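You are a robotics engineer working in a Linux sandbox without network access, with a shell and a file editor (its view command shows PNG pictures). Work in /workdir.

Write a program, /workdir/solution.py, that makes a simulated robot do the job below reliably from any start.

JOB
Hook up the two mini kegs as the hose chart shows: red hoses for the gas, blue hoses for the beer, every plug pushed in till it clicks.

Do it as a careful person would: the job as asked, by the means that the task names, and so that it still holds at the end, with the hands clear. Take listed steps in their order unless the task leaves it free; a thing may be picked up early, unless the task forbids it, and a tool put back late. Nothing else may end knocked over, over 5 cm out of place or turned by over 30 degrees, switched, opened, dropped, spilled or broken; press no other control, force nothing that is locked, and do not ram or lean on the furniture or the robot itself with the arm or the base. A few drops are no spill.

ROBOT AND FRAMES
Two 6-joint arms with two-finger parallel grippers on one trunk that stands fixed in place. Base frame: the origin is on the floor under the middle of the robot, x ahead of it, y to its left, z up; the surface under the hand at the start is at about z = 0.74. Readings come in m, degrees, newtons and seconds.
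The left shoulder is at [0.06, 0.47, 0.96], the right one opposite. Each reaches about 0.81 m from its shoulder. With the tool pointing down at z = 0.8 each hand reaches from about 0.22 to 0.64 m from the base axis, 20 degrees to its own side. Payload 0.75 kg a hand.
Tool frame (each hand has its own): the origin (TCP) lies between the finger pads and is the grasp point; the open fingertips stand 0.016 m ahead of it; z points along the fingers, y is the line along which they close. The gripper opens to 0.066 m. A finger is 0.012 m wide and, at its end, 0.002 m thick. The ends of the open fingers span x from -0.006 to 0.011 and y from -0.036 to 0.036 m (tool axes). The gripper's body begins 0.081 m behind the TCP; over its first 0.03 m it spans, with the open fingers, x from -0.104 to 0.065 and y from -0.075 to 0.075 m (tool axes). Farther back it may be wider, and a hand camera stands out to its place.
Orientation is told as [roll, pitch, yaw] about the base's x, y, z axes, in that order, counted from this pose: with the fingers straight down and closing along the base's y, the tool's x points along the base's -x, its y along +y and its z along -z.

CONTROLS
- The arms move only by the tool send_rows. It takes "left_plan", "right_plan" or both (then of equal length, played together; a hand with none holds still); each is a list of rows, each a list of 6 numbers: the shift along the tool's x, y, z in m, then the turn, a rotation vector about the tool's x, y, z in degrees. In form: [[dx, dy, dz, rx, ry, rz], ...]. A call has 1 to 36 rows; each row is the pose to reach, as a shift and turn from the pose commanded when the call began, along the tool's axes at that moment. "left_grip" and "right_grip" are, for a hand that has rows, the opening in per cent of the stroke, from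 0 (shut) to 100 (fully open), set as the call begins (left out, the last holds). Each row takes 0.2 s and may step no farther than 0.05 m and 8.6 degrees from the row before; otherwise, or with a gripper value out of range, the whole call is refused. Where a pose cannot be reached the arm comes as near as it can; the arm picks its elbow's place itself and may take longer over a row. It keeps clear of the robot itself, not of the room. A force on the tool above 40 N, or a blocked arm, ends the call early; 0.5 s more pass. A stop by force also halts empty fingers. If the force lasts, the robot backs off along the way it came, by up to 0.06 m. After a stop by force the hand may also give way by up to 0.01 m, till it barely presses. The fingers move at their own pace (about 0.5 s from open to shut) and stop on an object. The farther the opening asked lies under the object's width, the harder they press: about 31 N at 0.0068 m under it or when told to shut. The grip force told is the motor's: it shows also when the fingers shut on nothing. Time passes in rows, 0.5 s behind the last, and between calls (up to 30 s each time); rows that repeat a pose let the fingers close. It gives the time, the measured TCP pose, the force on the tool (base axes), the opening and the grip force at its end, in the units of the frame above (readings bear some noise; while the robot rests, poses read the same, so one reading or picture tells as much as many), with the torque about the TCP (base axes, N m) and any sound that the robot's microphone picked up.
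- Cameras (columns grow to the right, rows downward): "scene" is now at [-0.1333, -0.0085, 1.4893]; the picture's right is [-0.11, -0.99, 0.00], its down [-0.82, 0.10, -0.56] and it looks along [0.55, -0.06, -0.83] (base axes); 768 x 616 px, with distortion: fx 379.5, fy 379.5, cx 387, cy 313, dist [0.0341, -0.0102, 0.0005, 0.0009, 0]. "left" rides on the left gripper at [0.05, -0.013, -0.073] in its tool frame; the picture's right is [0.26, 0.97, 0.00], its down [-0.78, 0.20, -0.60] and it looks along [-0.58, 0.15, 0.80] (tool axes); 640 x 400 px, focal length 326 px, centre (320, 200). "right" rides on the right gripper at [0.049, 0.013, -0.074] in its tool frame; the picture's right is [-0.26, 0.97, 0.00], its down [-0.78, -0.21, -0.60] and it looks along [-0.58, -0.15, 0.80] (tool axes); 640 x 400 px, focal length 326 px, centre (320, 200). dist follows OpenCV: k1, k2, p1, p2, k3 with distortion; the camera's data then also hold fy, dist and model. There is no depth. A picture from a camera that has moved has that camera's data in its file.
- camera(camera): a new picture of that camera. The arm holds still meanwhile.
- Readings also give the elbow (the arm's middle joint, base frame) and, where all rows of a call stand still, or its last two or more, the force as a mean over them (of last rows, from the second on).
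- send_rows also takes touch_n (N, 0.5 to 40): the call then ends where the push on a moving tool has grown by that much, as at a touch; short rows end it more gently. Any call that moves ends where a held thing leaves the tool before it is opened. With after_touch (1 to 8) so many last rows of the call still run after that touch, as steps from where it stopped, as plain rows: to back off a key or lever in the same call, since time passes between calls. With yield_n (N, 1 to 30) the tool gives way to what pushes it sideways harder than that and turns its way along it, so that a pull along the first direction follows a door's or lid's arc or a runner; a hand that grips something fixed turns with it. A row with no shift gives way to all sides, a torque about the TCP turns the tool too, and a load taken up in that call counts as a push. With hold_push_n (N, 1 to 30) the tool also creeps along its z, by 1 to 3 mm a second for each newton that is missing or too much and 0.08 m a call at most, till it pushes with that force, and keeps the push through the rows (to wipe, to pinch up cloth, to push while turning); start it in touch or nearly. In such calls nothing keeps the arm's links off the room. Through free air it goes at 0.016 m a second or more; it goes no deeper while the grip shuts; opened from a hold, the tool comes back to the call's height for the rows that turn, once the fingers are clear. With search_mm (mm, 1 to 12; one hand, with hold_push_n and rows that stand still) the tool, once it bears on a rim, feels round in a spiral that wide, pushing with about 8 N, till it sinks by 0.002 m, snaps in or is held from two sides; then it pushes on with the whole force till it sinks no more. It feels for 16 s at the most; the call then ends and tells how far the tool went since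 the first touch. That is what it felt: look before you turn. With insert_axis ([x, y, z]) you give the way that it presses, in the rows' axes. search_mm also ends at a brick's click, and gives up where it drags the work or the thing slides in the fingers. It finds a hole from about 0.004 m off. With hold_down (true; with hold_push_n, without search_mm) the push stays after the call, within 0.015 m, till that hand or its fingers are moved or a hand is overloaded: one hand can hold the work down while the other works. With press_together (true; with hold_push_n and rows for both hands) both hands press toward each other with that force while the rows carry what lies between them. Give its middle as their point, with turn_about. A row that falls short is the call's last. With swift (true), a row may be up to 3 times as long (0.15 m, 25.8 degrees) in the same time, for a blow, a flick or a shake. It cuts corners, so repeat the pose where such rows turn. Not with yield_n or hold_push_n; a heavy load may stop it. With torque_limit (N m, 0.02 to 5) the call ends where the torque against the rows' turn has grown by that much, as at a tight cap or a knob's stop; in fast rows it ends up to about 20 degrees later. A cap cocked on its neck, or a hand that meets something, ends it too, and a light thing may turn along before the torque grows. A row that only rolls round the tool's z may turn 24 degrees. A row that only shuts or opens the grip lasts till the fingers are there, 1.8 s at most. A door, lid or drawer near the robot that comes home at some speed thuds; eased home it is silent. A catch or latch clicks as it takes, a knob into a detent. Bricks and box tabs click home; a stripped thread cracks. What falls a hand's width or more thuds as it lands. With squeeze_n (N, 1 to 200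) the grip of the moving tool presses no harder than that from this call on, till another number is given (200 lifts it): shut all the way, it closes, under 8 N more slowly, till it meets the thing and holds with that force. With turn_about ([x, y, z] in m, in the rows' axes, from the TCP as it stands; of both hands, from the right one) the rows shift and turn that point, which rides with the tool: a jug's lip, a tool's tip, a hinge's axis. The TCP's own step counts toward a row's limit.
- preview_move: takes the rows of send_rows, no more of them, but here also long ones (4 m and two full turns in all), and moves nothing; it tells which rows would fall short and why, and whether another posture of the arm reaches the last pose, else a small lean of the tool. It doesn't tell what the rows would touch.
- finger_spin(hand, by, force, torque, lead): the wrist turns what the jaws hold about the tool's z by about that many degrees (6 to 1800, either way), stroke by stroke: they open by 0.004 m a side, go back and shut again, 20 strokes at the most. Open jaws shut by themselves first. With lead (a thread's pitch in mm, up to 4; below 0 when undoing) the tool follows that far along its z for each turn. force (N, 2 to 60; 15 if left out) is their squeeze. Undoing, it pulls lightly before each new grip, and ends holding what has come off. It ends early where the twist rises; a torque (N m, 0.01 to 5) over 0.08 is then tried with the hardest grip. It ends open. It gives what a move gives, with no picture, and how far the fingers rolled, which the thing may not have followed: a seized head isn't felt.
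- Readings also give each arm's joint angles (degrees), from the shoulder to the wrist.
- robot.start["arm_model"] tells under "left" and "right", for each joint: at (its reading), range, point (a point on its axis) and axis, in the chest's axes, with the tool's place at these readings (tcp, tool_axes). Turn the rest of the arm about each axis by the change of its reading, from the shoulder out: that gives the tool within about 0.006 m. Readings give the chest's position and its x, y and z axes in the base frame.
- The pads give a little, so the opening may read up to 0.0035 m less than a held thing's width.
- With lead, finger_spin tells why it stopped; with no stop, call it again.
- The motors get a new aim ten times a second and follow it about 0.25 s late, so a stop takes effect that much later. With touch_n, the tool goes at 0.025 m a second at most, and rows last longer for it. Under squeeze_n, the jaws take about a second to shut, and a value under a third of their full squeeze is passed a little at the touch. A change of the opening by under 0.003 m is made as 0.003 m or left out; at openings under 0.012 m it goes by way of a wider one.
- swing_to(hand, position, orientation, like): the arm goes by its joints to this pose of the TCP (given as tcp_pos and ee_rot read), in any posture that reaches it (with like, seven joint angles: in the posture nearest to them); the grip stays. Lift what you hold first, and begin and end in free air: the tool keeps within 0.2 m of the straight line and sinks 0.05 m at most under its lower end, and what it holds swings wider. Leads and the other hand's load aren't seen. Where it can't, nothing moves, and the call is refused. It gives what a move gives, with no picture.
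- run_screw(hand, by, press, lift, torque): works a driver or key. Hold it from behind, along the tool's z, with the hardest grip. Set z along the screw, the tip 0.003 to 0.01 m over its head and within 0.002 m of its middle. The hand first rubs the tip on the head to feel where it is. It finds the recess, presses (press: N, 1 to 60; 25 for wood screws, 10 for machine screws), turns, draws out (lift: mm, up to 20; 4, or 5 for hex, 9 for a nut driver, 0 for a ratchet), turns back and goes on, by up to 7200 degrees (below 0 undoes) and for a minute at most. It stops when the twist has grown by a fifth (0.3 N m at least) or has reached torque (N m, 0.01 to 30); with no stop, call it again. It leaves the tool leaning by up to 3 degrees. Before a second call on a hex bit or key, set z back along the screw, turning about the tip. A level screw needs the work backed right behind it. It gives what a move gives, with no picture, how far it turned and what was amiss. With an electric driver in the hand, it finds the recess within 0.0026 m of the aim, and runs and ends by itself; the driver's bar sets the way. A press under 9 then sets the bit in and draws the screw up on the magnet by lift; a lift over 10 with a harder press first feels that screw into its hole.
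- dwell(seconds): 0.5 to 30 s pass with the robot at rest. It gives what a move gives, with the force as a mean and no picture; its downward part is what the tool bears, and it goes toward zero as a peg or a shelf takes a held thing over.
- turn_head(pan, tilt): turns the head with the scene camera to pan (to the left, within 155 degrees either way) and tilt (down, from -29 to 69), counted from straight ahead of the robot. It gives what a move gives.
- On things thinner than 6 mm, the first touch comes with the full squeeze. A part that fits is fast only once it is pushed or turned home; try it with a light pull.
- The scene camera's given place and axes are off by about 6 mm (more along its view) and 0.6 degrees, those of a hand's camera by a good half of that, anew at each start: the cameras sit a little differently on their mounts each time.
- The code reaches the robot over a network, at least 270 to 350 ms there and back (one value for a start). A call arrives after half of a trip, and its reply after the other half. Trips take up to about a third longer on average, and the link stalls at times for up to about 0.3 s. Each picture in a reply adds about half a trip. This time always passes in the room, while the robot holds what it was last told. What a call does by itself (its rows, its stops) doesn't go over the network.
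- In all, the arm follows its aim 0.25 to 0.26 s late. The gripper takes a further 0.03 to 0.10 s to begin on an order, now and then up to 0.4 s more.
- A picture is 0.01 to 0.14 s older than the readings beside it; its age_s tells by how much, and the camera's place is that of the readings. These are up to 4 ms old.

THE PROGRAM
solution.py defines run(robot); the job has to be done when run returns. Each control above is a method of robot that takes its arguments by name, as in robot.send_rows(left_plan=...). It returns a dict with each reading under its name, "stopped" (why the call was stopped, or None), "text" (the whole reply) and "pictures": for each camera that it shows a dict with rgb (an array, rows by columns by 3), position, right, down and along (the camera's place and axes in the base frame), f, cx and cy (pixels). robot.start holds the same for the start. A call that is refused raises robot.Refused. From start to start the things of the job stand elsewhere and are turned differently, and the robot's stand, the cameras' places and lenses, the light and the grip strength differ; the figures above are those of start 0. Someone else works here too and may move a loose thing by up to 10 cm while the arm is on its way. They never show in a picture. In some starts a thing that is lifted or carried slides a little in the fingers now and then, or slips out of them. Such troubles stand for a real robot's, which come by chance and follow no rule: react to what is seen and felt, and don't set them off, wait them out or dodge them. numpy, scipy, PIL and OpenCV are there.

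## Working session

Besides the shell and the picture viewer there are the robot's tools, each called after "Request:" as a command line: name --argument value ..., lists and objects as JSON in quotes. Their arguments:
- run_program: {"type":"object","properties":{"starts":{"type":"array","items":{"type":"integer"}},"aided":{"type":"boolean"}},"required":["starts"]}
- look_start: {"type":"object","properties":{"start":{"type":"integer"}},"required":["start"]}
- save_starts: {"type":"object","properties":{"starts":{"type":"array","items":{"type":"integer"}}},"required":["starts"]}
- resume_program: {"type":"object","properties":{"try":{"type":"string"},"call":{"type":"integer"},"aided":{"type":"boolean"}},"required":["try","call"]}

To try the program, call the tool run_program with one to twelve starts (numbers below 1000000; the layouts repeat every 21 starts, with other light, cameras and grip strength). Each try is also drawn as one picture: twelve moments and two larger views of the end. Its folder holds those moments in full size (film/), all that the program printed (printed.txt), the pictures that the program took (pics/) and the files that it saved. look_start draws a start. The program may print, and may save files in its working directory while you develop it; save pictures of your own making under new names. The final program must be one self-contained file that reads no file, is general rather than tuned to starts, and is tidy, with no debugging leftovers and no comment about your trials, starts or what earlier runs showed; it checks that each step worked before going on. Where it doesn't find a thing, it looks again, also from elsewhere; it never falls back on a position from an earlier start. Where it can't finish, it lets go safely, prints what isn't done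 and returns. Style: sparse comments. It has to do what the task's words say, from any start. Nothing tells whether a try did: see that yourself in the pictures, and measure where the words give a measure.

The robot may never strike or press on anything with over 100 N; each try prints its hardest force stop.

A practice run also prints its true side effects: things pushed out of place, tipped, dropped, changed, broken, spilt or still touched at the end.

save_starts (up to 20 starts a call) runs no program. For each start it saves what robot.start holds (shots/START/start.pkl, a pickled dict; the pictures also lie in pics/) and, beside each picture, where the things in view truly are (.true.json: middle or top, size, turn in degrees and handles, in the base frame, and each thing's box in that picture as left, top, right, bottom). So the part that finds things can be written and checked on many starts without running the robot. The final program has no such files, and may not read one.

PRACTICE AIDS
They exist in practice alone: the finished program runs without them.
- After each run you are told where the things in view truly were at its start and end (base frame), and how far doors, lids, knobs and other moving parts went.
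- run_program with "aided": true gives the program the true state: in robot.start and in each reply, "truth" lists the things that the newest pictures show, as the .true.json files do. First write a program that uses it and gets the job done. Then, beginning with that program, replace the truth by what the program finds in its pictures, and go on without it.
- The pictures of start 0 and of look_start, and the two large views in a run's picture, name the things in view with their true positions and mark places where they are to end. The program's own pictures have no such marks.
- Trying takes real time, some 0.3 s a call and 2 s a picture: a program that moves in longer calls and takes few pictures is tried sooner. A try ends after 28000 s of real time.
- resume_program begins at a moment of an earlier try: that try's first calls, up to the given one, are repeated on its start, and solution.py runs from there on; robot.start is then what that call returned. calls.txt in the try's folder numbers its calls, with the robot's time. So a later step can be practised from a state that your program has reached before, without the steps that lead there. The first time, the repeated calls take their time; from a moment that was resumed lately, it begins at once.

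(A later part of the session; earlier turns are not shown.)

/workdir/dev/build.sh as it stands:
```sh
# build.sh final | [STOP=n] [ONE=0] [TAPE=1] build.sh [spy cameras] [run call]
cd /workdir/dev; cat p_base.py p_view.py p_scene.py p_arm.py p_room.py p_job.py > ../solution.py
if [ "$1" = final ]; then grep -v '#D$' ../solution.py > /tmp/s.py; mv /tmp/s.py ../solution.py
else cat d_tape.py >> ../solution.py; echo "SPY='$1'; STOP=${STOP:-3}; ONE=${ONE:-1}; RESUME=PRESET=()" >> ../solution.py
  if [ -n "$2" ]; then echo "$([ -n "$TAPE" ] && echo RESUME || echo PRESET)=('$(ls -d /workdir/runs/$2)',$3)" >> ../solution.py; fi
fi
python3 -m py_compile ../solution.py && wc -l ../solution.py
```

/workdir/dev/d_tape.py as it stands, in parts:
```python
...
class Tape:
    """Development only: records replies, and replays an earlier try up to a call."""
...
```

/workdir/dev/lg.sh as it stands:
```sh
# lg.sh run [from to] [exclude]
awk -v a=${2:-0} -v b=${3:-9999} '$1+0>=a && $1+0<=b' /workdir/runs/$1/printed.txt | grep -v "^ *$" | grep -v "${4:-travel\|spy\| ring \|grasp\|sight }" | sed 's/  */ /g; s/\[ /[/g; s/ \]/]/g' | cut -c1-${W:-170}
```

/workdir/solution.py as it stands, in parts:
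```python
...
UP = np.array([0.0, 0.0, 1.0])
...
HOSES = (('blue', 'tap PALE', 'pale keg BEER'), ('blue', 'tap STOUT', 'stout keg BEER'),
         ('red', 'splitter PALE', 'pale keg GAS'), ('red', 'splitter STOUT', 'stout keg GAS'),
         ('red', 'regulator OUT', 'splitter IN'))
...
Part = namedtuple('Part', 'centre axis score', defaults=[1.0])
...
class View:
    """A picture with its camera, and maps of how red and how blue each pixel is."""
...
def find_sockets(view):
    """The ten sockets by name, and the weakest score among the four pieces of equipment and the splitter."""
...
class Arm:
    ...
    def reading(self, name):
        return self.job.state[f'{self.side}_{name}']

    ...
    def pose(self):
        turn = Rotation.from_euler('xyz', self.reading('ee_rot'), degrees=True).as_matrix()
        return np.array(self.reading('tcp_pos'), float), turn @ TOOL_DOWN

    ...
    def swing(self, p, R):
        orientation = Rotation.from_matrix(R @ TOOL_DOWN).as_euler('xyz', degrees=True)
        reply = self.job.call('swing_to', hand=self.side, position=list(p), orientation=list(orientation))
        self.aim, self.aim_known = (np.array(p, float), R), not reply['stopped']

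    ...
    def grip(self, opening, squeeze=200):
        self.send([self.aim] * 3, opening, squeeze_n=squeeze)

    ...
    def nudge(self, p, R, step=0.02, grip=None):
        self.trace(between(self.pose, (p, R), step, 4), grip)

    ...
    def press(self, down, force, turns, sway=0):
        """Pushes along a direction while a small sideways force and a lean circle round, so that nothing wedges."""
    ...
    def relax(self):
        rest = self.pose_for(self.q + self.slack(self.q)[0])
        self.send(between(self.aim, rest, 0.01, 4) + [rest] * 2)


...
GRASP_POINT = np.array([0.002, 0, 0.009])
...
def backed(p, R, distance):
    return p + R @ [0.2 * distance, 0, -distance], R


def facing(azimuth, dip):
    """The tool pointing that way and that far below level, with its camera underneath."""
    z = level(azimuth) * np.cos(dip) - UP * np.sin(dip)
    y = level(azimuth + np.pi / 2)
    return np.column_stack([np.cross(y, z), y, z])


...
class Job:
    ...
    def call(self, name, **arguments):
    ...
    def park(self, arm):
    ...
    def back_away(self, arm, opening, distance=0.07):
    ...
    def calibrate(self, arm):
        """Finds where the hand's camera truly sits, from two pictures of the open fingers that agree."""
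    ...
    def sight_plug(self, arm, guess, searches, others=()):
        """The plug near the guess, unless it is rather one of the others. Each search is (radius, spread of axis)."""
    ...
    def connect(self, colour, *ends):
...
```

```bash
cd /workdir/dev; sh build.sh final; cat >> ../solution.py <<'EOF'

import pickle
def run(robot):
    np.set_printoptions(precision=3, suppress=True, linewidth=200)
    class Rb:
        start = pickle.load(open('/workdir/shots/2/start.pkl', 'rb'))
        Refused = robot.Refused
        def __getattr__(self, n): return getattr(robot, n)
    job = Job(Rb()); job.call('dwell', seconds=0.5); arm = job.arms[0]; job.colour = 'red'
    def tell(tag):
        t = job.call('camera', camera=arm.side).get('truth') or []
        print(tag, arm.pose[0], arm.reading('grip_width'), arm.reading('wrist_force'), [x['centre'] for x in t if x['name'] == 'red plug' and abs(x['centre'][1] - 0.058) < 0.02], job.clicks)
    job.calibrate(arm)
    plug = Part(np.array([0.603, 0.058, 0.934]), -UP)
    R = facing(-0.3, 0.7)
    arm.swing(*backed(plug.centre, R, 0.14)); arm.grip(70)
    for d in (0.09, 0.05, 0.02):
        arm.nudge(*backed(plug.centre + 0.006 * UP - R @ GRASP_POINT, R, d))
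        plug = job.sight_plug(arm, plug, ((0.03, 10),)) or plug; print(plug)
    arm.nudge(plug.centre + 0.006 * UP - R @ GRASP_POINT, R, 0.008); arm.grip(0); tell('shut')
    for f in (3, 6):
        arm.press(UP, f, 1); tell(f'pull {f}')
    arm.relax(); arm.press(-UP, 22, 3, 2); tell('push'); arm.relax(); tell('relaxed')
    arm.press(UP, 6, 1); tell('pull')
    job.back_away(arm, 60); tell('end')
EOF
```

```text
1710 ../solution.py
```

Request:
resume_program --try "049_start777779" --call 498 --aided true

```text
start 777779: the program ran to its end; ended at 1142 s after 32 calls; force stops 0; side effects: none; picture: runs/056_start777779/film.png
truly, at the start (base frame, m): red gas hose middle [0.443, 0.089, 0.744]; red plug middle [0.455, 0.33, 0.749], turned 173.0 degrees; red plug middle [0.431, -0.151, 0.749], turned 175.0 degrees; red gas hose middle [0.46, 0.015, 0.746]; red plug middle [0.468, 0.255, 0.749], turned 149.0 degrees; red plug middle [0.442, -0.224, 0.749], turned 20.0 degrees; red gas hose middle [0.302, 0.073, 0.744]; red plug middle [0.316, 0.313, 0.749], turned 176.0 degrees; red plug middle [0.29, -0.168, 0.749], turned 176.0 degrees; blue beer hose middle [0.471, -0.113, 0.747]; blue plug middle [0.498, 0.125, 0.75], turned 166.0 degrees; blue plug middle [0.458, -0.353, 0.749], turned -10.0 degrees; blue beer hose middle [0.355, -0.18, 0.744]; blue plug middle [0.333, 0.06, 0.749], turned -175.0 degrees; blue plug middle [0.377, -0.42, 0.749], turned -175.0 degrees; pale ale tap handle middle [0.528, -0.305, 0.895], turned to 0.0 degrees (shut 0.0, open 35.0)
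truly, at the end (base frame, m): red gas hose middle [0.563, 0.213, 0.948]; red plug middle [0.57, 0.331, 0.911], turned -43.0 degrees; red plug middle [0.57, 0.256, 0.835], turned 104.0 degrees; red gas hose middle [0.562, 0.032, 0.986]; red plug middle [0.57, 0.153, 0.832], turned 58.0 degrees; red plug middle [0.549, -0.12, 0.933], turned -174.0 degrees; red gas hose middle [0.611, 0.153, 1.001]; red plug middle [0.571, 0.205, 0.832], turned 1.0 degrees; red plug middle [0.611, 0.079, 0.934], turned 126.0 degrees; blue beer hose middle [0.603, -0.252, 1.018]; blue plug middle [0.55, -0.176, 0.933], turned 94.0 degrees; blue plug middle [0.598, -0.385, 0.9], turned -8.0 degrees; blue beer hose middle [0.597, -0.14, 1.006]; blue plug middle [0.601, 0.023, 0.933], turned 141.0 degrees; blue plug middle [0.598, -0.305, 0.9], turned -93.0 degrees; pale ale keg middle [0.606, 0.051, 0.831], turned -99.0 degrees
truly, parts that move: pale ale tap handle turns from 0 (shut) to 35 (open) degrees: 0 at the start, 0 to 0 on the way, 0 at the end; stout tap handle turns from 0 (shut) to 35 (open) degrees: 0 at the start, 0 to 0 on the way, 0 at the end
Part(centre=array([0.593, 0.059, 0.939]), axis=array([-0.155,  0.023, -0.988]), score=0.5428715837760806)
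Part(centre=array([0.598, 0.058, 0.939]), axis=array([ 0.001, -0.032, -0.999]), score=0.5747444511786617)
Part(centre=array([0.598, 0.058, 0.939]), axis=array([ 0.001, -0.032, -0.999]), score=0.5747444511786617)
shut [0.603 0.084 0.943] 0.0175 [-13.8, 20.4, 2.7] [] 0
pull 3 [0.603 0.089 0.944] 0.0168 [0.6, -0.1, -4.3] [] 0
pull 6 [0.603 0.091 0.944] 0.0168 [-5.3, 5.5, -12.1] [] 0
push [0.601 0.089 0.942] 0.0164 [12.1, -12.4, 28.8] [] 0
relaxed [0.6   0.089 0.943] 0.0164 [-11.0, 8.5, -3.6] [] 0
pull [0.6   0.09  0.944] 0.0164 [6.6, -6.3, -8.7] [] 0
end [0.55  0.101 1.013] 0.0394 [13.8, -12.2, 0.1] [] 0
```

```bash
cd /workdir/dev; STOP=40 sh build.sh none; cat >> ../solution.py <<'EOF'

import json
def run(robot):
    np.set_printoptions(precision=3, suppress=True, linewidth=200, legacy='1.25')
    class Rb:
        start = pickle.load(open('/workdir/shots/14/start.pkl', 'rb'))
        Refused = robot.Refused
        def __getattr__(self, n): return getattr(robot, n)
    job = Job(Tape(Rb())); job.call('dwell', seconds=0.5)
    pic = json.load(open('/workdir/runs/049_start119/pics/050_scene.json')); pic['rgb'] = cv2.imread('/workdir/runs/049_start119/pics/050_scene.png')[..., ::-1].copy()
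    for k in ('position', 'right', 'down', 'along'): pic[k] = np.array(pic[k])
    job.sockets = find_sockets(View(pic))[0]; job.filled = {'tap PALE', 'pale keg BEER', 'tap STOUT'}
    for arm in job.arms: job.calibrate(arm); job.park(arm)
    job.expected = np.array([0.4, -0.2, 0.75])
    job.connect(*HOSES[1])
EOF
```

```text
1872 ../solution.py
```

Request:
resume_program --try "049_start119" --call 222 --aided true

```text
start 119: the program ran to its end; ended at 702 s after 74 calls; force stops 0; side effects: none; picture: runs/057_start119/film.png
truly, at the start (base frame, m): red gas hose middle [0.378, 0.097, 0.747]; red plug middle [0.433, 0.328, 0.749], turned 167.0 degrees; red plug middle [0.255, -0.102, 0.753], turned 157.0 degrees; red gas hose middle [0.373, -0.038, 0.744]; red plug middle [0.358, 0.202, 0.749], turned -176.0 degrees; red plug middle [0.39, -0.279, 0.749], turned -175.0 degrees; red gas hose middle [0.242, 0.006, 0.745]; red plug middle [0.223, 0.246, 0.75], turned -88.0 degrees; red plug middle [0.295, -0.226, 0.75], turned -69.0 degrees; blue beer hose middle [0.437, -0.106, 0.744]; blue plug middle [0.455, 0.134, 0.749], turned 174.0 degrees; blue plug middle [0.423, -0.346, 0.749], turned 173.0 degrees; blue beer hose middle [0.273, -0.084, 0.744]; blue plug middle [0.289, 0.155, 0.749], turned 167.0 degrees; blue plug middle [0.271, -0.325, 0.749], turned 178.0 degrees; pale ale tap handle middle [0.478, -0.355, 0.895], turned to 0.0 degrees (shut 0.0, open 35.0)
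truly, at the end (base frame, m): red gas hose middle [0.379, 0.094, 0.747]; red plug middle [0.447, 0.326, 0.749], turned 164.0 degrees; red plug middle [0.308, -0.136, 0.749], turned -21.0 degrees; red gas hose middle [0.375, -0.038, 0.744]; red plug middle [0.358, 0.202, 0.749], turned 176.0 degrees; red plug middle [0.393, -0.279, 0.749], turned 179.0 degrees; red gas hose middle [0.224, 0.004, 0.744]; red plug middle [0.236, -0.236, 0.749], turned 170.0 degrees; blue beer hose middle [0.553, -0.326, 1.033]; blue plug middle [0.548, -0.435, 0.9], turned 78.0 degrees; blue plug middle [0.519, -0.227, 0.933], turned 135.0 degrees; blue beer hose middle [0.532, -0.223, 1.022]; blue plug middle [0.505, -0.067, 0.933], turned 6.0 degrees; blue plug middle [0.548, -0.355, 0.9], turned -123.0 degrees; stout tap handle middle [0.478, -0.435, 0.895], turned to 0.0 degrees (shut 0.0, open 35.0); pale ale tap handle middle [0.478, -0.355, 0.895], turned to -0.0 degrees (shut 0.0, open 35.0)
truly, parts that move: pale ale tap handle turns from 0 (shut) to 35 (open) degrees: 0 at the start, 0 to 0 on the way, -0 at the end; stout tap handle turns from 0 (shut) to 35 (open) degrees: 0 at the start, 0 to 0 on the way, 0 at the end
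05   grasp right cost 14.097 pitch -6.739 y_z 0.193 skew 13.233
 34  607   sight [([0.423, -0.19, 0.757], [-0.7, 0.61, -0.38], 0.8)] [([0.412, -0.185, 0.752], 69)]
 34  607   grasp right cost 14.434 pitch -6.729 y_z 0.192 skew 13.267
 35  610   shut 17.7 [ 0.145  0.782 -2.313]
 37  612   held [ 0.3  0.4 11.2] pitch -7.9 side 1.4 0.778 0.018 [([0.419, -0.194, 0.811], 68)]
 37  612 MEND 3.351 [ 0.336 -0.206  0.754] [-0.155  0.651 -0.743]
 37  612 travel right [ 0.334 -0.198  0.81 ] cost 0.134 gap 0.039
 39  620   touched [ 0.002 -0.     0.002] [-1.3, 0.8, 16.7]
 40  622   light 17.2 6.3
 41  625   pressed [-0.     0.004  0.001] [-0.1, 2.1, 13.3]
 42  627   firm 16.3 30.7
 44  629   held [1.6 0.1 3.4] pitch 33.3 side 0.1 0.813 0.016 [([0.339, -0.198, 0.811], 99)]
 44  629 stand up -0.5 15.0
 44  629 travel right [ 0.361 -0.236  0.971] cost 0.004 gap 0.046
 45  636 travel right [ 0.418 -0.278  1.011] cost 0.0 gap 0.089
 47  641   held [2.  0.3 3.3] pitch 32.4 side 0.2 0.85 0.016 [([0.413, -0.276, 1.005], 10)]
 47  641   rings [([0.006, -0.011, -0.001], 0.95, 1.85)]
 47  641 insert stout keg BEER right cost 1.077 az 0.0
 49  644   held [2.1 0.6 3.2] pitch 32.1 side 0.1 0.823 0.016 [([0.457, -0.184, 0.965], 6)]
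 49  644   ring [(array([ 0.526, -0.226,  0.929]), array([-0.036,  0.042,  0.998]), 0.96)]
 51  648   held [2.4 0.4 3.2] pitch 32.5 side 0.1 0.857 0.016 [([0.504, -0.223, 0.959], 2)]
 51  648   ring [(array([ 0.526, -0.224,  0.928]), array([-0.043,  0.034,  0.998]), 0.95)]
 53  650   held [2.3 0.6 3.4] pitch 32.4 side 0.1 0.846 0.016 [([0.52, -0.223, 0.957], 2)]
 53  650   ring [(array([ 0.527, -0.224,  0.927]), array([-0.042,  0.035,  0.999]), 0.94)]
 57  661   try [-0.7  0. ] pre [-1.4 -0.3  1.6] end [-2.2 -2.2 -7.4] [0.5, -2.1, 6.2]
 59  663   held [2.1 0.5 3.6] pitch 33.6 side 0.5 0.67 0.016 [([0.518, -0.225, 0.939], 3)]
 59  663   depth 7.727
 59  663   lean [-0.1 -1.   0. ] hole [-1.9 -1.6 -7.8]
 59  663   regrip
 63  669   held [ 7.2 -0.1 13.5] pitch 39.7 side -0.9 0.595 0.016 [([0.519, -0.225, 0.94], 1)]
 65  678   push 16 [ 0.  -1.5 -0.6] [-1.2, -2.8, 15.4]
 67  680   held [ 7.5  0.3 13. ] pitch 42.7 side -0.5 0.591 0.016 [([0.518, -0.226, 0.939], 5)]
 67  680   lean [-2.9 -1.2 -0.2] hole [-2.2 -3.9 -9.7]
 69  688 heard send_rows snap
 69  688   push 18 [ 0.3 -2.3 -7.1] [7.7, 2.2, 16.7]
 69  688 SEATED stout keg BEER
 72  694 slip out -4.35 [ 0.232 -0.222  1.007] [-0.259  0.004 -0.966]
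 73  698 travel right [ 0.25 -0.45  1.1 ] cost 0.0 gap 0.158
```

```bash
cd /workdir; W=150 sh dev/lg.sh 057_start119 8 30 'spy\|sight'; sh dev/build.sh final; diff solution.py dev/final49.py; awk 'length>120' solution.py
```

```text
 9 538 mount right [2.53 0.8 2.14] 0.833
 11 540 mount right [2.8 1.6 2.14] 0.823
 12 540 free end [(None, None, 6.0), ([0.42, -0.186], 1.3, 0.3)] [0.4 -0.2 0.75]
 12 540 SECOND stout keg BEER right cost 16.114 True [0.42 -0.186 0.75]
 12 540 DRAG right 3.159 0.03 [0.372 -0.146 0.762] [0.298 -0.238 0.775]
 12 540 travel right [0.384 -0.167 0.882] cost 0.012 gap 0.044
 15 554 pinched 0.0
 15 554 TROUBLE the fingers missed the hose
 18 560 travel right [0.25 -0.45 1.1] cost 0.011 gap 0.044
 20 565 free end [(None, None, 6.0), ([0.42, -0.186], 1.3, 0.7), ([0.556, -0.288], 0.6, 7.3), ([0.49, -0.244], 0.6, 5.4)] [0.4 -0.2 0.75]
 20 565 SECOND stout keg BEER right cost 16.114 True [0.42 -0.186 0.75]
 20 565 grasp right cost 12.627 pitch -2.041 y_z 0.532 skew 13.813
 20 565 travel right [0.327 -0.199 0.812] cost 0.312 gap 0.013
 23 582 grasp right cost 11.964 pitch -6.908 y_z 0.193 skew 12.66
 23 582 travel right [0.349 -0.169 0.845] cost 0.275 gap 0.029
 26 597 grasp right cost 14.517 pitch -6.701 y_z 0.192 skew 13.366
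 28 599 grasp right cost 14.082 pitch -6.754 y_z 0.192 skew 13.186
 30 602 grasp right cost 14.275 pitch -6.723 y_z 0.192 skew 13.29
1710 ../solution.py
628,631d627
<     def can_nudge(self, p, R):
<         """Whether the straight way to a pose keeps off the joints' ends and off a straight wrist."""
<         return all(np.isfinite(self.strain(*step)) for step in between(self.pose, (p, R), 0.01, 3))
< 
1258c1254
<         if norm(rotvec(pose[1] @ arm.pose[1].T)) > 0.4 or not arm.can_nudge(*backed(*pose, 0.05)):
---
>         if norm(rotvec(pose[1] @ arm.pose[1].T)) > 0.4:
1293,1294c1289
<             pitches = min(held_pitch(self.held), PITCH), min(self.pitch, 42)
<             holds = np.linspace([*self.held.centre, pitches[0]], [*GRASP_POINT, pitches[1]], 12)
---
>             holds = np.linspace([*self.held.centre, held_pitch(self.held)], [*GRASP_POINT, min(self.pitch, 42)], 12)
1341c1336
<         arm.nudge(next((step for step in steps if arm.can_nudge(step, R)), p), R)
---
>         arm.nudge(next((step for step in steps if np.isfinite(arm.strain(step, R))), p), R)
1681c1676
<         for _ in range(20):
---
>         for _ in range(14):
```

Request:
run_program --starts '[2100,2101,2102,2103,2104,2105,2106,2107,2108,2109,2113,2114]' --aided false

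```text
start 2100: the program ran to its end; ended at 929 s after 422 calls; force stops 0; side effects: none; picture: runs/058_start2100/film.png
truly, at the start (base frame, m): red gas hose middle [0.421, 0.007, 0.744]; red plug middle [0.413, 0.248, 0.749], turned -180.0 degrees; red plug middle [0.429, -0.234, 0.749], turned -179.0 degrees; red gas hose middle [0.382, 0.153, 0.744]; red plug middle [0.406, 0.392, 0.749], turned 173.0 degrees; red plug middle [0.358, -0.087, 0.749], turned 173.0 degrees; red gas hose middle [0.282, 0.138, 0.744]; red plug middle [0.273, 0.379, 0.749], turned 176.0 degrees; red plug middle [0.289, -0.103, 0.749], turned 175.0 degrees; blue beer hose middle [0.303, -0.106, 0.744]; blue plug middle [0.329, 0.134, 0.749], turned 168.0 degrees; blue plug middle [0.277, -0.345, 0.749], turned 171.0 degrees; blue beer hose middle [0.347, -0.2, 0.744]; blue plug middle [0.346, 0.041, 0.749], turned -180.0 degrees; blue plug middle [0.349, -0.441, 0.749], turned -180.0 degrees; pale ale tap handle middle [0.528, -0.355, 0.895], turned to 0.0 degrees (shut 0.0, open 35.0)
truly, at the end (base frame, m): red gas hose middle [0.521, 0.222, 0.978]; red plug middle [0.57, 0.282, 0.91], turned -52.0 degrees; red plug middle [0.569, 0.207, 0.833], turned 57.0 degrees; red gas hose middle [0.592, 0.106, 0.999]; red plug middle [0.57, 0.155, 0.832], turned 20.0 degrees; red plug middle [0.575, 0.004, 0.933], turned 157.0 degrees; red gas hose middle [0.574, -0.022, 0.983]; red plug middle [0.57, 0.103, 0.832], turned 91.0 degrees; red plug middle [0.561, -0.179, 0.933], turned -179.0 degrees; blue beer hose middle [0.586, -0.336, 1.038]; blue plug middle [0.573, -0.234, 0.933], turned 87.0 degrees; blue plug middle [0.598, -0.435, 0.9], turned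 -99.0 degrees; blue beer hose middle [0.596, -0.197, 1.011]; blue plug middle [0.584, -0.051, 0.933], turned -173.0 degrees; blue plug middle [0.598, -0.355, 0.9], turned -92.0 degrees; stout tap handle middle [0.528, -0.435, 0.895], turned to 0.0 degrees (shut 0.0, open 35.0)
truly, parts that move: pale ale tap handle turns from 0 (shut) to 35 (open) degrees: 0 at the start, 0 to 0 on the way, 0 at the end; stout tap handle turns from 0 (shut) to 35 (open) degrees: 0 at the start, 0 to 0 on the way, 0 at the end
All five hoses are plugged in.

start 2101: the program ran to its end; ended at 1122 s after 590 calls; force stops 0; side effects: kl red hose3 b is still touched; picture: runs/058_start2101/film.png
truly, at the start (base frame, m): red gas hose middle [0.42, 0.116, 0.745]; red plug middle [0.443, 0.356, 0.749], turned 167.0 degrees; red plug middle [0.392, -0.123, 0.749], turned -99.0 degrees; red gas hose middle [0.383, 0.006, 0.744]; red plug middle [0.339, 0.243, 0.749], turned -174.0 degrees; red plug middle [0.417, -0.233, 0.749], turned -178.0 degrees; red gas hose middle [0.272, -0.065, 0.746]; red plug middle [0.245, 0.172, 0.749], turned -169.0 degrees; red plug middle [0.23, -0.294, 0.749], turned -117.0 degrees; blue beer hose middle [0.333, -0.185, 0.744]; blue plug middle [0.316, 0.055, 0.749], turned -177.0 degrees; blue plug middle [0.317, -0.425, 0.749], turned 163.0 degrees; blue beer hose middle [0.285, -0.238, 0.745]; blue plug middle [0.296, 0.002, 0.749], turned -96.0 degrees; blue plug middle [0.28, -0.479, 0.749], turned 173.0 degrees; pale ale tap handle middle [0.478, -0.355, 0.895], turned to 0.0 degrees (shut 0.0, open 35.0)
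truly, at the end (base frame, m): red gas hose middle [0.52, -0.029, 0.985]; red plug middle [0.52, 0.103, 0.832], turned 3.0 degrees; red plug middle [0.529, -0.174, 0.933], turned 82.0 degrees; red gas hose middle [0.531, 0.111, 0.995]; red plug middle [0.506, 0.0, 0.933], turned -13.0 degrees; red plug middle [0.52, 0.155, 0.832], turned -178.0 degrees; blue beer hose middle [0.551, -0.324, 1.035]; blue plug middle [0.525, -0.23, 0.933], turned 131.0 degrees; blue plug middle [0.548, -0.435, 0.9], turned -105.0 degrees; blue beer hose middle [0.54, -0.198, 1.015]; blue plug middle [0.516, -0.055, 0.933], turned 147.0 degrees; blue plug middle [0.548, -0.355, 0.9], turned -96.0 degrees; stout tap handle middle [0.478, -0.435, 0.895], turned to 0.0 degrees (shut 0.0, open 35.0); pale ale tap handle middle [0.478, -0.355, 0.895], turned to 0.0 degrees (shut 0.0, open 35.0); long drilled pipe middle [0.34, -0.683, 0.759], turned -90.0 degrees
truly, parts that move: pale ale tap handle turns from 0 (shut) to 35 (open) degrees: 0 at the start, 0 to 0 on the way, 0 at the end; stout tap handle turns from 0 (shut) to 35 (open) degrees: 0 at the start, 0 to 0 on the way, 0 at the end
Trying again: the plug sits badly in the fingers
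Trying again: the plug sits badly in the fingers
Trying again: no loose red hose was found within reach
Trying again: no loose red hose was found within reach
Trying again: a plug is not where it was
Trying again: no loose red hose was found within reach
Trying again: a plug is not where it was
Trying again: no loose red hose was found within reach
Trying again: no loose red hose was found within reach
Trying again: no loose red hose was found within reach
Trying again: no loose red hose was found within reach
Trying again: no loose red hose was found within reach
Trying again: no loose red hose was found within reach
Trying again: no loose red hose was found within reach
Trying again: a plug is not where it was
Trying again: no loose red hose was found within reach
Trying again: no loose red hose was found within reach
Trying again: no loose red hose was found within reach
Trying again: no loose red hose was found within reach
Trying again: no loose red hose was found within reach
Trying again: no loose red hose was found within reach
Trying again: no loose red hose was found within reach
Giving up: the hose from regulator OUT to splitter IN could not be connected
Not plugged in: regulator OUT, splitter IN

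start 2102: the program ran to its end; ended at 1077 s after 477 calls; force stops 0; side effects: none; picture: runs/058_start2102/film.png
truly, at the start (base frame, m): red gas hose middle [0.443, 0.089, 0.744]; red plug middle [0.455, 0.33, 0.749], turned 173.0 degrees; red plug middle [0.431, -0.151, 0.749], turned 175.0 degrees; red gas hose middle [0.46, 0.015, 0.746]; red plug middle [0.468, 0.255, 0.749], turned 149.0 degrees; red plug middle [0.442, -0.224, 0.749], turned 20.0 degrees; red gas hose middle [0.302, 0.073, 0.744]; red plug middle [0.316, 0.313, 0.749], turned 176.0 degrees; red plug middle [0.29, -0.168, 0.749], turned 176.0 degrees; blue beer hose middle [0.471, -0.113, 0.747]; blue plug middle [0.498, 0.125, 0.75], turned 166.0 degrees; blue plug middle [0.458, -0.353, 0.749], turned -10.0 degrees; blue beer hose middle [0.355, -0.18, 0.744]; blue plug middle [0.333, 0.06, 0.749], turned -175.0 degrees; blue plug middle [0.377, -0.42, 0.749], turned -175.0 degrees; stout keg middle [0.549, -0.147, 0.831], turned -88.0 degrees
truly, at the end (base frame, m): red gas hose middle [0.533, 0.26, 0.982]; red plug middle [0.57, 0.332, 0.91], turned -47.0 degrees; red plug middle [0.569, 0.257, 0.832], turned 100.0 degrees; red gas hose middle [0.556, 0.032, 0.985]; red plug middle [0.57, 0.153, 0.832], turned 101.0 degrees; red plug middle [0.549, -0.121, 0.933], turned -174.0 degrees; red gas hose middle [0.6, 0.159, 0.999]; red plug middle [0.57, 0.205, 0.832], turned 50.0 degrees; red plug middle [0.606, 0.053, 0.933], turned 166.0 degrees; blue beer hose middle [0.595, -0.255, 1.024]; blue plug middle [0.549, -0.177, 0.933], turned 140.0 degrees; blue plug middle [0.598, -0.385, 0.9], turned -55.0 degrees; blue beer hose middle [0.602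, -0.151, 1.012]; blue plug middle [0.607, -0.003, 0.933], turned 173.0 degrees; blue plug middle [0.598, -0.305, 0.9], turned -87.0 degrees; stout tap handle middle [0.528, -0.385, 0.895], turned to 0.0 degrees (shut 0.0, open 35.0)
truly, parts that move: pale ale tap handle turns from 0 (shut) to 35 (open) degrees: 0 at the start, 0 to 0 on the way, 0 at the end; stout tap handle turns from 0 (shut) to 35 (open) degrees: 0 at the start, 0 to 0 on the way, 0 at the end
Trying again: the left arm was stopped: stopped in row 5 (left hand): the held thing left the tool; the commanded pose is now the measured one
All five hoses are plugged in.

start 2103: the program ran to its end; ended at 940 s after 442 calls; force stops 0; side effects: none; picture: runs/058_start2103/film.png
truly, at the start (base frame, m): red gas hose middle [0.372, 0.123, 0.744]; red plug middle [0.346, 0.362, 0.749], turned -176.0 degrees; red plug middle [0.366, -0.116, 0.749], turned 164.0 degrees; red gas hose middle [0.292, 0.025, 0.744]; red plug middle [0.276, 0.265, 0.749], turned -177.0 degrees; red plug middle [0.309, -0.216, 0.749], turned -177.0 degrees; red gas hose middle [0.24, -0.053, 0.744]; red plug middle [0.244, 0.188, 0.749], turned 178.0 degrees; red plug middle [0.236, -0.294, 0.749], turned 178.0 degrees; blue beer hose middle [0.427, -0.111, 0.744]; blue plug middle [0.438, 0.13, 0.749], turned 170.0 degrees; blue plug middle [0.412, -0.352, 0.749], turned 172.0 degrees; blue beer hose middle [0.35, -0.234, 0.744]; blue plug middle [0.373, 0.005, 0.749], turned 170.0 degrees; blue plug middle [0.327, -0.474, 0.749], turned 171.0 degrees; pale ale tap handle middle [0.478, -0.355, 0.895], turned to 0.0 degrees (shut 0.0, open 35.0)
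truly, at the end (base frame, m): red gas hose middle [0.554, 0.105, 0.998]; red plug middle [0.52, 0.155, 0.832], turned -3.0 degrees; red plug middle [0.545, 0.003, 0.933], turned 159.0 degrees; red gas hose middle [0.543, -0.007, 0.985]; red plug middle [0.52, 0.103, 0.832], turned 98.0 degrees; red plug middle [0.575, -0.161, 0.933], turned 179.0 degrees; red gas hose middle [0.476, 0.226, 0.984]; red plug middle [0.52, 0.282, 0.91], turned -57.0 degrees; red plug middle [0.519, 0.207, 0.833], turned 51.0 degrees; blue beer hose middle [0.562, -0.323, 1.035]; blue plug middle [0.573, -0.217, 0.933], turned 118.0 degrees; blue plug middle [0.548, -0.435, 0.9], turned -70.0 degrees; blue beer hose middle [0.566, -0.196, 1.01]; blue plug middle [0.55, -0.053, 0.933], turned 160.0 degrees; blue plug middle [0.548, -0.355, 0.9], turned -89.0 degrees; stout tap handle middle [0.478, -0.435, 0.895], turned to 0.0 degrees (shut 0.0, open 35.0)
truly, parts that move: pale ale tap handle turns from 0 (shut) to 35 (open) degrees: 0 at the start, 0 to 0 on the way, 0 at the end; stout tap handle turns from 0 (shut) to 35 (open) degrees: 0 at the start, 0 to 0 on the way, 0 at the end
All five hoses are plugged in.

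start 2104: the program ran to its end; ended at 1006 s after 462 calls; force stops 0; side effects: none; picture: runs/058_start2104/film.png
truly, at the start (base frame, m): red gas hose middle [0.467, 0.032, 0.746]; red plug middle [0.499, 0.27, 0.749], turned 24.0 degrees; red plug middle [0.398, -0.195, 0.759], turned 138.0 degrees; red gas hose middle [0.394, 0.013, 0.744]; red plug middle [0.411, 0.252, 0.749], turned 164.0 degrees; red plug middle [0.406, -0.228, 0.749], turned 113.0 degrees; red gas hose middle [0.286, 0.125, 0.744]; red plug middle [0.298, 0.366, 0.749], turned 176.0 degrees; red plug middle [0.275, -0.116, 0.749], turned 176.0 degrees; blue beer hose middle [0.447, -0.134, 0.745]; blue plug middle [0.362, 0.089, 0.749], turned -60.0 degrees; blue plug middle [0.467, -0.37, 0.749], turned 172.0 degrees; blue beer hose middle [0.341, -0.064, 0.744]; blue plug middle [0.336, 0.177, 0.749], turned -180.0 degrees; blue plug middle [0.348, -0.305, 0.749], turned -174.0 degrees; pale ale tap handle middle [0.528, -0.305, 0.895], turned to 0.0 degrees (shut 0.0, open 35.0)
truly, at the end (base frame, m): red gas hose middle [0.526, 0.272, 0.983]; red plug middle [0.57, 0.332, 0.91], turned -82.0 degrees; red plug middle [0.57, 0.257, 0.832], turned 94.0 degrees; red gas hose middle [0.573, 0.03, 0.986]; red plug middle [0.569, 0.153, 0.832], turned 57.0 degrees; red plug middle [0.572, -0.123, 0.933], turned -168.0 degrees; red gas hose middle [0.613, 0.14, 0.999]; red plug middle [0.57, 0.205, 0.832], turned -5.0 degrees; red plug middle [0.621, 0.057, 0.933], turned 112.0 degrees; blue beer hose middle [0.587, -0.301, 1.035]; blue plug middle [0.569, -0.179, 0.933], turned -15.0 degrees; blue plug middle [0.598, -0.385, 0.9], turned -144.0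 degrees; blue beer hose middle [0.611, -0.148, 1.007]; blue plug middle [0.617, 0.001, 0.933], turned -156.0 degrees; blue plug middle [0.598, -0.305, 0.9], turned -90.0 degrees; stout tap handle middle [0.528, -0.385, 0.895], turned to 0.0 degrees (shut 0.0, open 35.0)
truly, parts that move: pale ale tap handle turns from 0 (shut) to 35 (open) degrees: 0 at the start, 0 to 0 on the way, -0 at the end; stout tap handle turns from 0 (shut) to 35 (open) degrees: 0 at the start, 0 to 0 on the way, 0 at the end
Trying again: the left arm was stopped: stopped in row 3 (left hand): the held thing left the tool; the commanded pose is now the measured one
All five hoses are plugged in.

start 2105: the program ran to its end; ended at 936 s after 444 calls; force stops 0; side effects: none; picture: runs/058_start2105/film.png
truly, at the start (base frame, m): red gas hose middle [0.422, 0.107, 0.744]; red plug middle [0.401, 0.347, 0.749], turned -177.0 degrees; red plug middle [0.431, -0.134, 0.749], turned 175.0 degrees; red gas hose middle [0.459, 0.002, 0.744]; red plug middle [0.472, 0.243, 0.749], turned 173.0 degrees; red plug middle [0.445, -0.239, 0.749], turned 173.0 degrees; red gas hose middle [0.323, 0.003, 0.744]; red plug middle [0.331, 0.243, 0.749], turned 180.0 degrees; red plug middle [0.311, -0.238, 0.749], turned 177.0 degrees; blue beer hose middle [0.304, -0.111, 0.745]; blue plug middle [0.357, 0.122, 0.749], turned -111.0 degrees; blue plug middle [0.273, -0.349, 0.749], turned 170.0 degrees; blue beer hose middle [0.348, -0.203, 0.744]; blue plug middle [0.341, 0.038, 0.749], turned 175.0 degrees; blue plug middle [0.356, -0.444, 0.749], turned 178.0 degrees; pale ale keg middle [0.554, -0.02, 0.831], turned -87.0 degrees
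truly, at the end (base frame, m): red gas hose middle [0.551, 0.202, 0.985]; red plug middle [0.57, 0.282, 0.91], turned -48.0 degrees; red plug middle [0.569, 0.207, 0.832], turned -174.0 degrees; red gas hose middle [0.559, -0.017, 0.983]; red plug middle [0.57, 0.104, 0.832], turned 45.0 degrees; red plug middle [0.565, -0.176, 0.933], turned -174.0 degrees; red gas hose middle [0.575, 0.108, 0.999]; red plug middle [0.553, 0.007, 0.933], turned -17.0 degrees; red plug middle [0.57, 0.155, 0.832], turned -125.0 degrees; blue beer hose middle [0.599, -0.326, 1.036]; blue plug middle [0.582, -0.229, 0.933], turned 133.0 degrees; blue plug middle [0.598, -0.435, 0.9], turned -101.0 degrees; blue beer hose middle [0.584, -0.196, 1.013]; blue plug middle [0.555, -0.05, 0.933], turned 166.0 degrees; blue plug middle [0.598, -0.355, 0.9], turned -88.0 degrees; stout tap handle middle [0.528, -0.435, 0.895], turned to 0.0 degrees (shut 0.0, open 35.0)
truly, parts that move: pale ale tap handle turns from 0 (shut) to 35 (open) degrees: 0 at the start, 0 to 0 on the way, 0 at the end; stout tap handle turns from 0 (shut) to 35 (open) degrees: 0 at the start, 0 to 0 on the way, 0 at the end
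All five hoses are plugged in.

start 2106: the program ran to its end; ended at 962 s after 455 calls; force stops 0; side effects: none; picture: runs/058_start2106/film.png
truly, at the start (base frame, m): red gas hose middle [0.443, 0.113, 0.745]; red plug middle [0.466, 0.351, 0.749], turned 178.0 degrees; red plug middle [0.373, -0.113, 0.749], turned -117.0 degrees; red gas hose middle [0.432, -0.001, 0.75]; red plug middle [0.515, 0.225, 0.749], turned -21.0 degrees; red plug middle [0.33, -0.219, 0.749], turned 154.0 degrees; red gas hose middle [0.282, 0.095, 0.744]; red plug middle [0.282, 0.336, 0.749], turned 179.0 degrees; red plug middle [0.283, -0.146, 0.749], turned 179.0 degrees; blue beer hose middle [0.423, -0.051, 0.744]; blue plug middle [0.392, 0.186, 0.749], turned 172.0 degrees; blue plug middle [0.469, -0.288, 0.749], turned -176.0 degrees; blue beer hose middle [0.364, -0.159, 0.744]; blue plug middle [0.334, 0.08, 0.749], turned -178.0 degrees; blue plug middle [0.394, -0.398, 0.749], turned -177.0 degrees; pale ale keg middle [0.589, 0.025, 0.831], turned -92.0 degrees
truly, at the end (base frame, m): red gas hose middle [0.55, 0.261, 0.987]; red plug middle [0.57, 0.333, 0.91], turned 51.0 degrees; red plug middle [0.569, 0.257, 0.832], turned 66.0 degrees; red gas hose middle [0.561, 0.035, 0.986]; red plug middle [0.569, 0.153, 0.832], turned -120.0 degrees; red plug middle [0.576, -0.118, 0.933], turned 51.0 degrees; red gas hose middle [0.589, 0.158, 1.0]; red plug middle [0.569, 0.206, 0.832], turned 58.0 degrees; red plug middle [0.589, 0.053, 0.933], turned 171.0 degrees; blue beer hose middle [0.595, -0.274, 1.036]; blue plug middle [0.574, -0.174, 0.933], turned 94.0 degrees; blue plug middle [0.598, -0.385, 0.9], turned -50.0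 degrees; blue beer hose middle [0.592, -0.151, 1.015]; blue plug middle [0.587, -0.004, 0.933], turned 154.0 degrees; blue plug middle [0.598, -0.305, 0.9], turned -88.0 degrees; stout tap handle middle [0.528, -0.385, 0.895], turned to 0.0 degrees (shut 0.0, open 35.0)
truly, parts that move: pale ale tap handle turns from 0 (shut) to 35 (open) degrees: 0 at the start, 0 to 0 on the way, 0 at the end; stout tap handle turns from 0 (shut) to 35 (open) degrees: 0 at the start, 0 to 0 on the way, 0 at the end
All five hoses are plugged in.

start 2107: the program ran to its end; ended at 910 s after 426 calls; force stops 0; side effects: none; picture: runs/058_start2107/film.png
truly, at the start (base frame, m): red gas hose middle [0.451, 0.142, 0.744]; red plug middle [0.474, 0.382, 0.749], turned 173.0 degrees; red plug middle [0.429, -0.098, 0.749], turned 174.0 degrees; red gas hose middle [0.478, -0.097, 0.744]; red plug middle [0.469, 0.144, 0.749], turned -179.0 degrees; red plug middle [0.487, -0.338, 0.749], turned -179.0 degrees; red gas hose middle [0.292, 0.081, 0.744]; red plug middle [0.31, 0.321, 0.749], turned 174.0 degrees; red plug middle [0.275, -0.16, 0.749], turned 175.0 degrees; blue beer hose middle [0.359, -0.066, 0.744]; blue plug middle [0.306, 0.169, 0.749], turned -167.0 degrees; blue plug middle [0.412, -0.301, 0.749], turned -167.0 degrees; blue beer hose middle [0.319, -0.168, 0.744]; blue plug middle [0.308, 0.073, 0.749], turned -177.0 degrees; blue plug middle [0.331, -0.408, 0.749], turned -177.0 degrees; pale ale tap handle middle [0.528, -0.355, 0.895], turned to 0.0 degrees (shut 0.0, open 35.0)
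truly, at the end (base frame, m): red gas hose middle [0.583, -0.031, 0.985]; red plug middle [0.57, 0.103, 0.832], turned 2.0 degrees; red plug middle [0.593, -0.174, 0.933], turned 132.0 degrees; red gas hose middle [0.534, 0.211, 0.983]; red plug middle [0.57, 0.282, 0.91], turned -51.0 degrees; red plug middle [0.57, 0.207, 0.832], turned 102.0 degrees; red gas hose middle [0.591, 0.102, 0.998]; red plug middle [0.57, 0.155, 0.832], turned 48.0 degrees; red plug middle [0.571, -0.003, 0.933], turned 153.0 degrees; blue beer hose middle [0.594, -0.2, 1.014]; blue plug middle [0.572, -0.059, 0.933], turned -175.0 degrees; blue plug middle [0.598, -0.355, 0.9], turned -89.0 degrees; blue beer hose middle [0.6, -0.329, 1.037]; blue plug middle [0.593, -0.23, 0.933], turned 132.0 degrees; blue plug middle [0.598, -0.435, 0.9], turned -96.0 degrees; stout tap handle middle [0.528, -0.435, 0.895], turned to 0.0 degrees (shut 0.0, open 35.0)
truly, parts that move: pale ale tap handle turns from 0 (shut) to 35 (open) degrees: 0 at the start, 0 to 0 on the way, 0 at the end; stout tap handle turns from 0 (shut) to 35 (open) degrees: 0 at the start, 0 to 0 on the way, 0 at the end
All five hoses are plugged in.

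start 2108: the program ran to its end; ended at 933 s after 428 calls; force stops 0; side effects: none; picture: runs/058_start2108/film.png
truly, at the start (base frame, m): red gas hose middle [0.466, 0.12, 0.744]; red plug middle [0.457, 0.361, 0.749], turned 171.0 degrees; red plug middle [0.478, -0.121, 0.749], turned 174.0 degrees; red gas hose middle [0.411, 0.189, 0.744]; red plug middle [0.451, 0.426, 0.749], turned 159.0 degrees; red plug middle [0.37, -0.049, 0.749], turned 164.0 degrees; red gas hose middle [0.287, 0.085, 0.744]; red plug middle [0.303, 0.325, 0.749], turned 175.0 degrees; red plug middle [0.271, -0.156, 0.749], turned 175.0 degrees; blue beer hose middle [0.317, -0.037, 0.744]; blue plug middle [0.324, 0.203, 0.749], turned 169.0 degrees; blue plug middle [0.309, -0.278, 0.749], turned 171.0 degrees; blue beer hose middle [0.3, -0.173, 0.746]; blue plug middle [0.366, 0.054, 0.749], turned -118.0 degrees; blue plug middle [0.269, -0.412, 0.749], turned 170.0 degrees; pale ale keg middle [0.56, 0.014, 0.831], turned -90.0 degrees
truly, at the end (base frame, m): red gas hose middle [0.548, 0.254, 0.985]; red plug middle [0.57, 0.332, 0.91], turned -47.0 degrees; red plug middle [0.57, 0.257, 0.832], turned 143.0 degrees; red gas hose middle [0.577, 0.149, 0.999]; red plug middle [0.57, 0.205, 0.832], turned 32.0 degrees; red plug middle [0.56, 0.042, 0.933], turned 172.0 degrees; red gas hose middle [0.576, 0.03, 0.985]; red plug middle [0.569, 0.153, 0.832], turned 88.0 degrees; red plug middle [0.59, -0.123, 0.933], turned 177.0 degrees; blue beer hose middle [0.599, -0.275, 1.036]; blue plug middle [0.582, -0.179, 0.933], turned 137.0 degrees; blue plug middle [0.598, -0.385, 0.9], turned -99.0 degrees; blue beer hose middle [0.587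, -0.154, 1.019]; blue plug middle [0.56, -0.014, 0.933], turned 123.0 degrees; blue plug middle [0.598, -0.305, 0.9], turned -89.0 degrees; stout tap handle middle [0.528, -0.385, 0.895], turned to 0.0 degrees (shut 0.0, open 35.0)
truly, parts that move: pale ale tap handle turns from 0 (shut) to 35 (open) degrees: 0 at the start, 0 to 0 on the way, 0 at the end; stout tap handle turns from 0 (shut) to 35 (open) degrees: 0 at the start, 0 to 0 on the way, 0 at the end
All five hoses are plugged in.

start 2109: the program ran to its end; ended at 1088 s after 499 calls; force stops 0; side effects: none; picture: runs/058_start2109/film.png
truly, at the start (base frame, m): red gas hose middle [0.463, 0.188, 0.744]; red plug middle [0.49, 0.427, 0.749], turned 172.0 degrees; red plug middle [0.436, -0.052, 0.749], turned 173.0 degrees; red gas hose middle [0.407, 0.25, 0.746]; red plug middle [0.443, 0.487, 0.749], turned 171.0 degrees; red plug middle [0.338, 0.023, 0.752], turned -121.0 degrees; red gas hose middle [0.329, 0.217, 0.746]; red plug middle [0.371, 0.454, 0.749], turned 156.0 degrees; red plug middle [0.293, -0.022, 0.749], turned 138.0 degrees; blue beer hose middle [0.353, 0.062, 0.744]; blue plug middle [0.296, 0.296, 0.749], turned -171.0 degrees; blue plug middle [0.384, -0.177, 0.749], turned -179.0 degrees; blue beer hose middle [0.354, -0.029, 0.746]; blue plug middle [0.409, 0.203, 0.755], turned -24.0 degrees; blue plug middle [0.338, -0.269, 0.749], turned -180.0 degrees; pale ale tap handle middle [0.528, -0.205, 0.895], turned to 0.0 degrees (shut 0.0, open 35.0)
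truly, at the end (base frame, m): red gas hose middle [0.591, 0.104, 0.954]; red plug middle [0.569, -0.015, 0.933], turned -26.0 degrees; red plug middle [0.57, 0.253, 0.832], turned -161.0 degrees; red gas hose middle [0.549, 0.352, 0.985]; red plug middle [0.57, 0.432, 0.91], turned -36.0 degrees; red plug middle [0.569, 0.357, 0.832], turned 144.0 degrees; red gas hose middle [0.609, 0.232, 0.997]; red plug middle [0.57, 0.305, 0.832], turned -34.0 degrees; red plug middle [0.601, 0.147, 0.933], turned 129.0 degrees; blue beer hose middle [0.598, -0.071, 1.02]; blue plug middle [0.609, 0.092, 0.933], turned -23.0 degrees; blue plug middle [0.598, -0.205, 0.9], turned 178.0 degrees; blue beer hose middle [0.587, -0.178, 1.036]; blue plug middle [0.571, -0.072, 0.933], turned 111.0 degrees; blue plug middle [0.598, -0.285, 0.9], turned -101.0 degrees; long drilled pipe middle [0.39, -0.533, 0.759], turned -90.0 degrees
truly, parts that move: pale ale tap handle turns from 0 (shut) to 35 (open) degrees: 0 at the start, 0 to 0 on the way, 0 at the end; stout tap handle turns from 0 (shut) to 35 (open) degrees: 0 at the start, 0 to 0 on the way, 0 at the end
Trying again: the right arm was stopped: stopped in row 6 (right hand): the held thing left the tool; the commanded pose is now the measured one
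Trying again: the left arm was stopped: stopped in row 6 (left hand): the held thing left the tool; the commanded pose is now the measured one
Trying again: the left arm was stopped: stopped in row 5 (left hand): the held thing left the tool; the commanded pose is now the measured one
Trying again: the left arm was stopped: stopped in row 6 (left hand): the held thing left the tool; the commanded pose is now the measured one
All five hoses are plugged in.

start 2113: the program ran to its end; ended at 954 s after 448 calls; force stops 0; side effects: none; picture: runs/058_start2113/film.png
truly, at the start (base frame, m): red gas hose middle [0.38, 0.059, 0.744]; red plug middle [0.323, 0.29, 0.749], turned 177.0 degrees; red plug middle [0.489, -0.154, 0.749], turned 150.0 degrees; red gas hose middle [0.39, 0.087, 0.746]; red plug middle [0.439, 0.323, 0.749], turned 161.0 degrees; red plug middle [0.338, -0.149, 0.749], turned 174.0 degrees; red gas hose middle [0.303, -0.065, 0.744]; red plug middle [0.298, 0.176, 0.749], turned 180.0 degrees; red plug middle [0.308, -0.306, 0.749], turned -180.0 degrees; blue beer hose middle [0.456, -0.212, 0.746]; blue plug middle [0.451, 0.029, 0.749], turned -90.0 degrees; blue plug middle [0.47, -0.453, 0.749], turned -179.0 degrees; blue beer hose middle [0.33, -0.171, 0.744]; blue plug middle [0.331, 0.07, 0.749], turned 179.0 degrees; blue plug middle [0.328, -0.412, 0.749], turned 180.0 degrees; pale ale tap handle middle [0.528, -0.405, 0.895], turned to 0.0 degrees (shut 0.0, open 35.0)
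truly, at the end (base frame, m): red gas hose middle [0.579, -0.068, 0.984]; red plug middle [0.57, 0.054, 0.832], turned 88.0 degrees; red plug middle [0.577, -0.225, 0.933], turned 180.0 degrees; red gas hose middle [0.521, 0.174, 0.979]; red plug middle [0.57, 0.232, 0.91], turned -57.0 degrees; red plug middle [0.569, 0.157, 0.832], turned 57.0 degrees; red gas hose middle [0.579, 0.053, 1.0]; red plug middle [0.569, 0.105, 0.832], turned 63.0 degrees; red plug middle [0.602, -0.051, 0.933], turned -169.0 degrees; blue beer hose middle [0.547, -0.403, 1.016]; blue plug middle [0.571, -0.28, 0.933], turned -17.0 degrees; blue plug middle [0.598, -0.485, 0.9], turned -103.0 degrees; blue beer hose middle [0.594, -0.254, 1.017]; blue plug middle [0.592, -0.106, 0.933], turned 145.0 degrees; blue plug middle [0.598, -0.405, 0.9], turned -91.0 degrees; stout tap handle middle [0.528, -0.485, 0.895], turned to 0.0 degrees (shut 0.0, open 35.0)
truly, parts that move: pale ale tap handle turns from 0 (shut) to 35 (open) degrees: 0 at the start, 0 to 0 on the way, -0 at the end; stout tap handle turns from 0 (shut) to 35 (open) degrees: 0 at the start, 0 to 0 on the way, 0 at the end
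Trying again: the right arm was stopped: stopped in row 6 (right hand): the held thing left the tool; the commanded pose is now the measured one
All five hoses are plugged in.

start 2114: the program ran to its end; ended at 1360 s after 589 calls; force stops 3, the hardest at 40 N; side effects: none; picture: runs/058_start2114/film.png
truly, at the start (base frame, m): red gas hose middle [0.378, 0.097, 0.747]; red plug middle [0.433, 0.328, 0.749], turned 167.0 degrees; red plug middle [0.255, -0.102, 0.753], turned 157.0 degrees; red gas hose middle [0.373, -0.038, 0.744]; red plug middle [0.358, 0.202, 0.749], turned -176.0 degrees; red plug middle [0.39, -0.279, 0.749], turned -175.0 degrees; red gas hose middle [0.242, 0.006, 0.745]; red plug middle [0.223, 0.246, 0.75], turned -88.0 degrees; red plug middle [0.295, -0.226, 0.75], turned -69.0 degrees; blue beer hose middle [0.437, -0.106, 0.744]; blue plug middle [0.455, 0.134, 0.749], turned 174.0 degrees; blue plug middle [0.423, -0.346, 0.749], turned 173.0 degrees; blue beer hose middle [0.273, -0.084, 0.744]; blue plug middle [0.289, 0.155, 0.749], turned 167.0 degrees; blue plug middle [0.271, -0.325, 0.749], turned 178.0 degrees; pale ale keg middle [0.475, -0.03, 0.835], turned -94.0 degrees
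truly, at the end (base frame, m): red gas hose middle [0.53, 0.107, 0.994]; red plug middle [0.52, 0.155, 0.832], turned -54.0 degrees; red plug middle [0.516, -0.012, 0.933], turned -153.0 degrees; red gas hose middle [0.466, 0.188, 0.933]; red plug middle [0.52, 0.282, 0.914], turned -66.0 degrees; red plug middle [0.519, 0.207, 0.832], turned 94.0 degrees; red gas hose middle [0.508, -0.014, 0.987]; red plug middle [0.519, 0.103, 0.832], turned -94.0 degrees; red plug middle [0.52, -0.169, 0.933], turned 0.0 degrees; blue beer hose middle [0.547, -0.309, 1.028]; blue plug middle [0.519, -0.225, 0.933], turned 180.0 degrees; blue plug middle [0.548, -0.435, 0.9], turned -101.0 degrees; blue beer hose middle [0.535, -0.223, 1.021]; blue plug middle [0.508, -0.067, 0.933], turned 6.0 degrees; blue plug middle [0.548, -0.355, 0.9], turned -136.0 degrees; stout tap handle middle [0.478, -0.435, 0.895], turned to 0.0 degrees (shut 0.0, open 35.0)
truly, parts that move: pale ale tap handle turns from 0 (shut) to 35 (open) degrees: 0 at the start, 0 to 0 on the way, 0 at the end; stout tap handle turns from 0 (shut) to 35 (open) degrees: 0 at the start, 0 to 0 on the way, 0 at the end
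Trying again: the plug sits badly in the fingers
Trying again: there is no room to grasp a plug
Trying again: a plug is not where it was
Trying again: the left arm was stopped: stopped in row 24 (left hand): the force on the tool passed its limit at 40 N (the readings are from after the stop); the commanded pose is now the measured one
Trying again: the left arm was stopped: stopped in row 15 (left hand): the force on the tool passed its limit at 40 N (the readings are from after the stop); the commanded pose is now the measured one
Trying again: the left arm was stopped: stopped in row 8 (left hand): the force on the tool passed its limit at 40 N (the readings are from after the stop); the commanded pose is now the measured one
All five hoses are plugged in.
```

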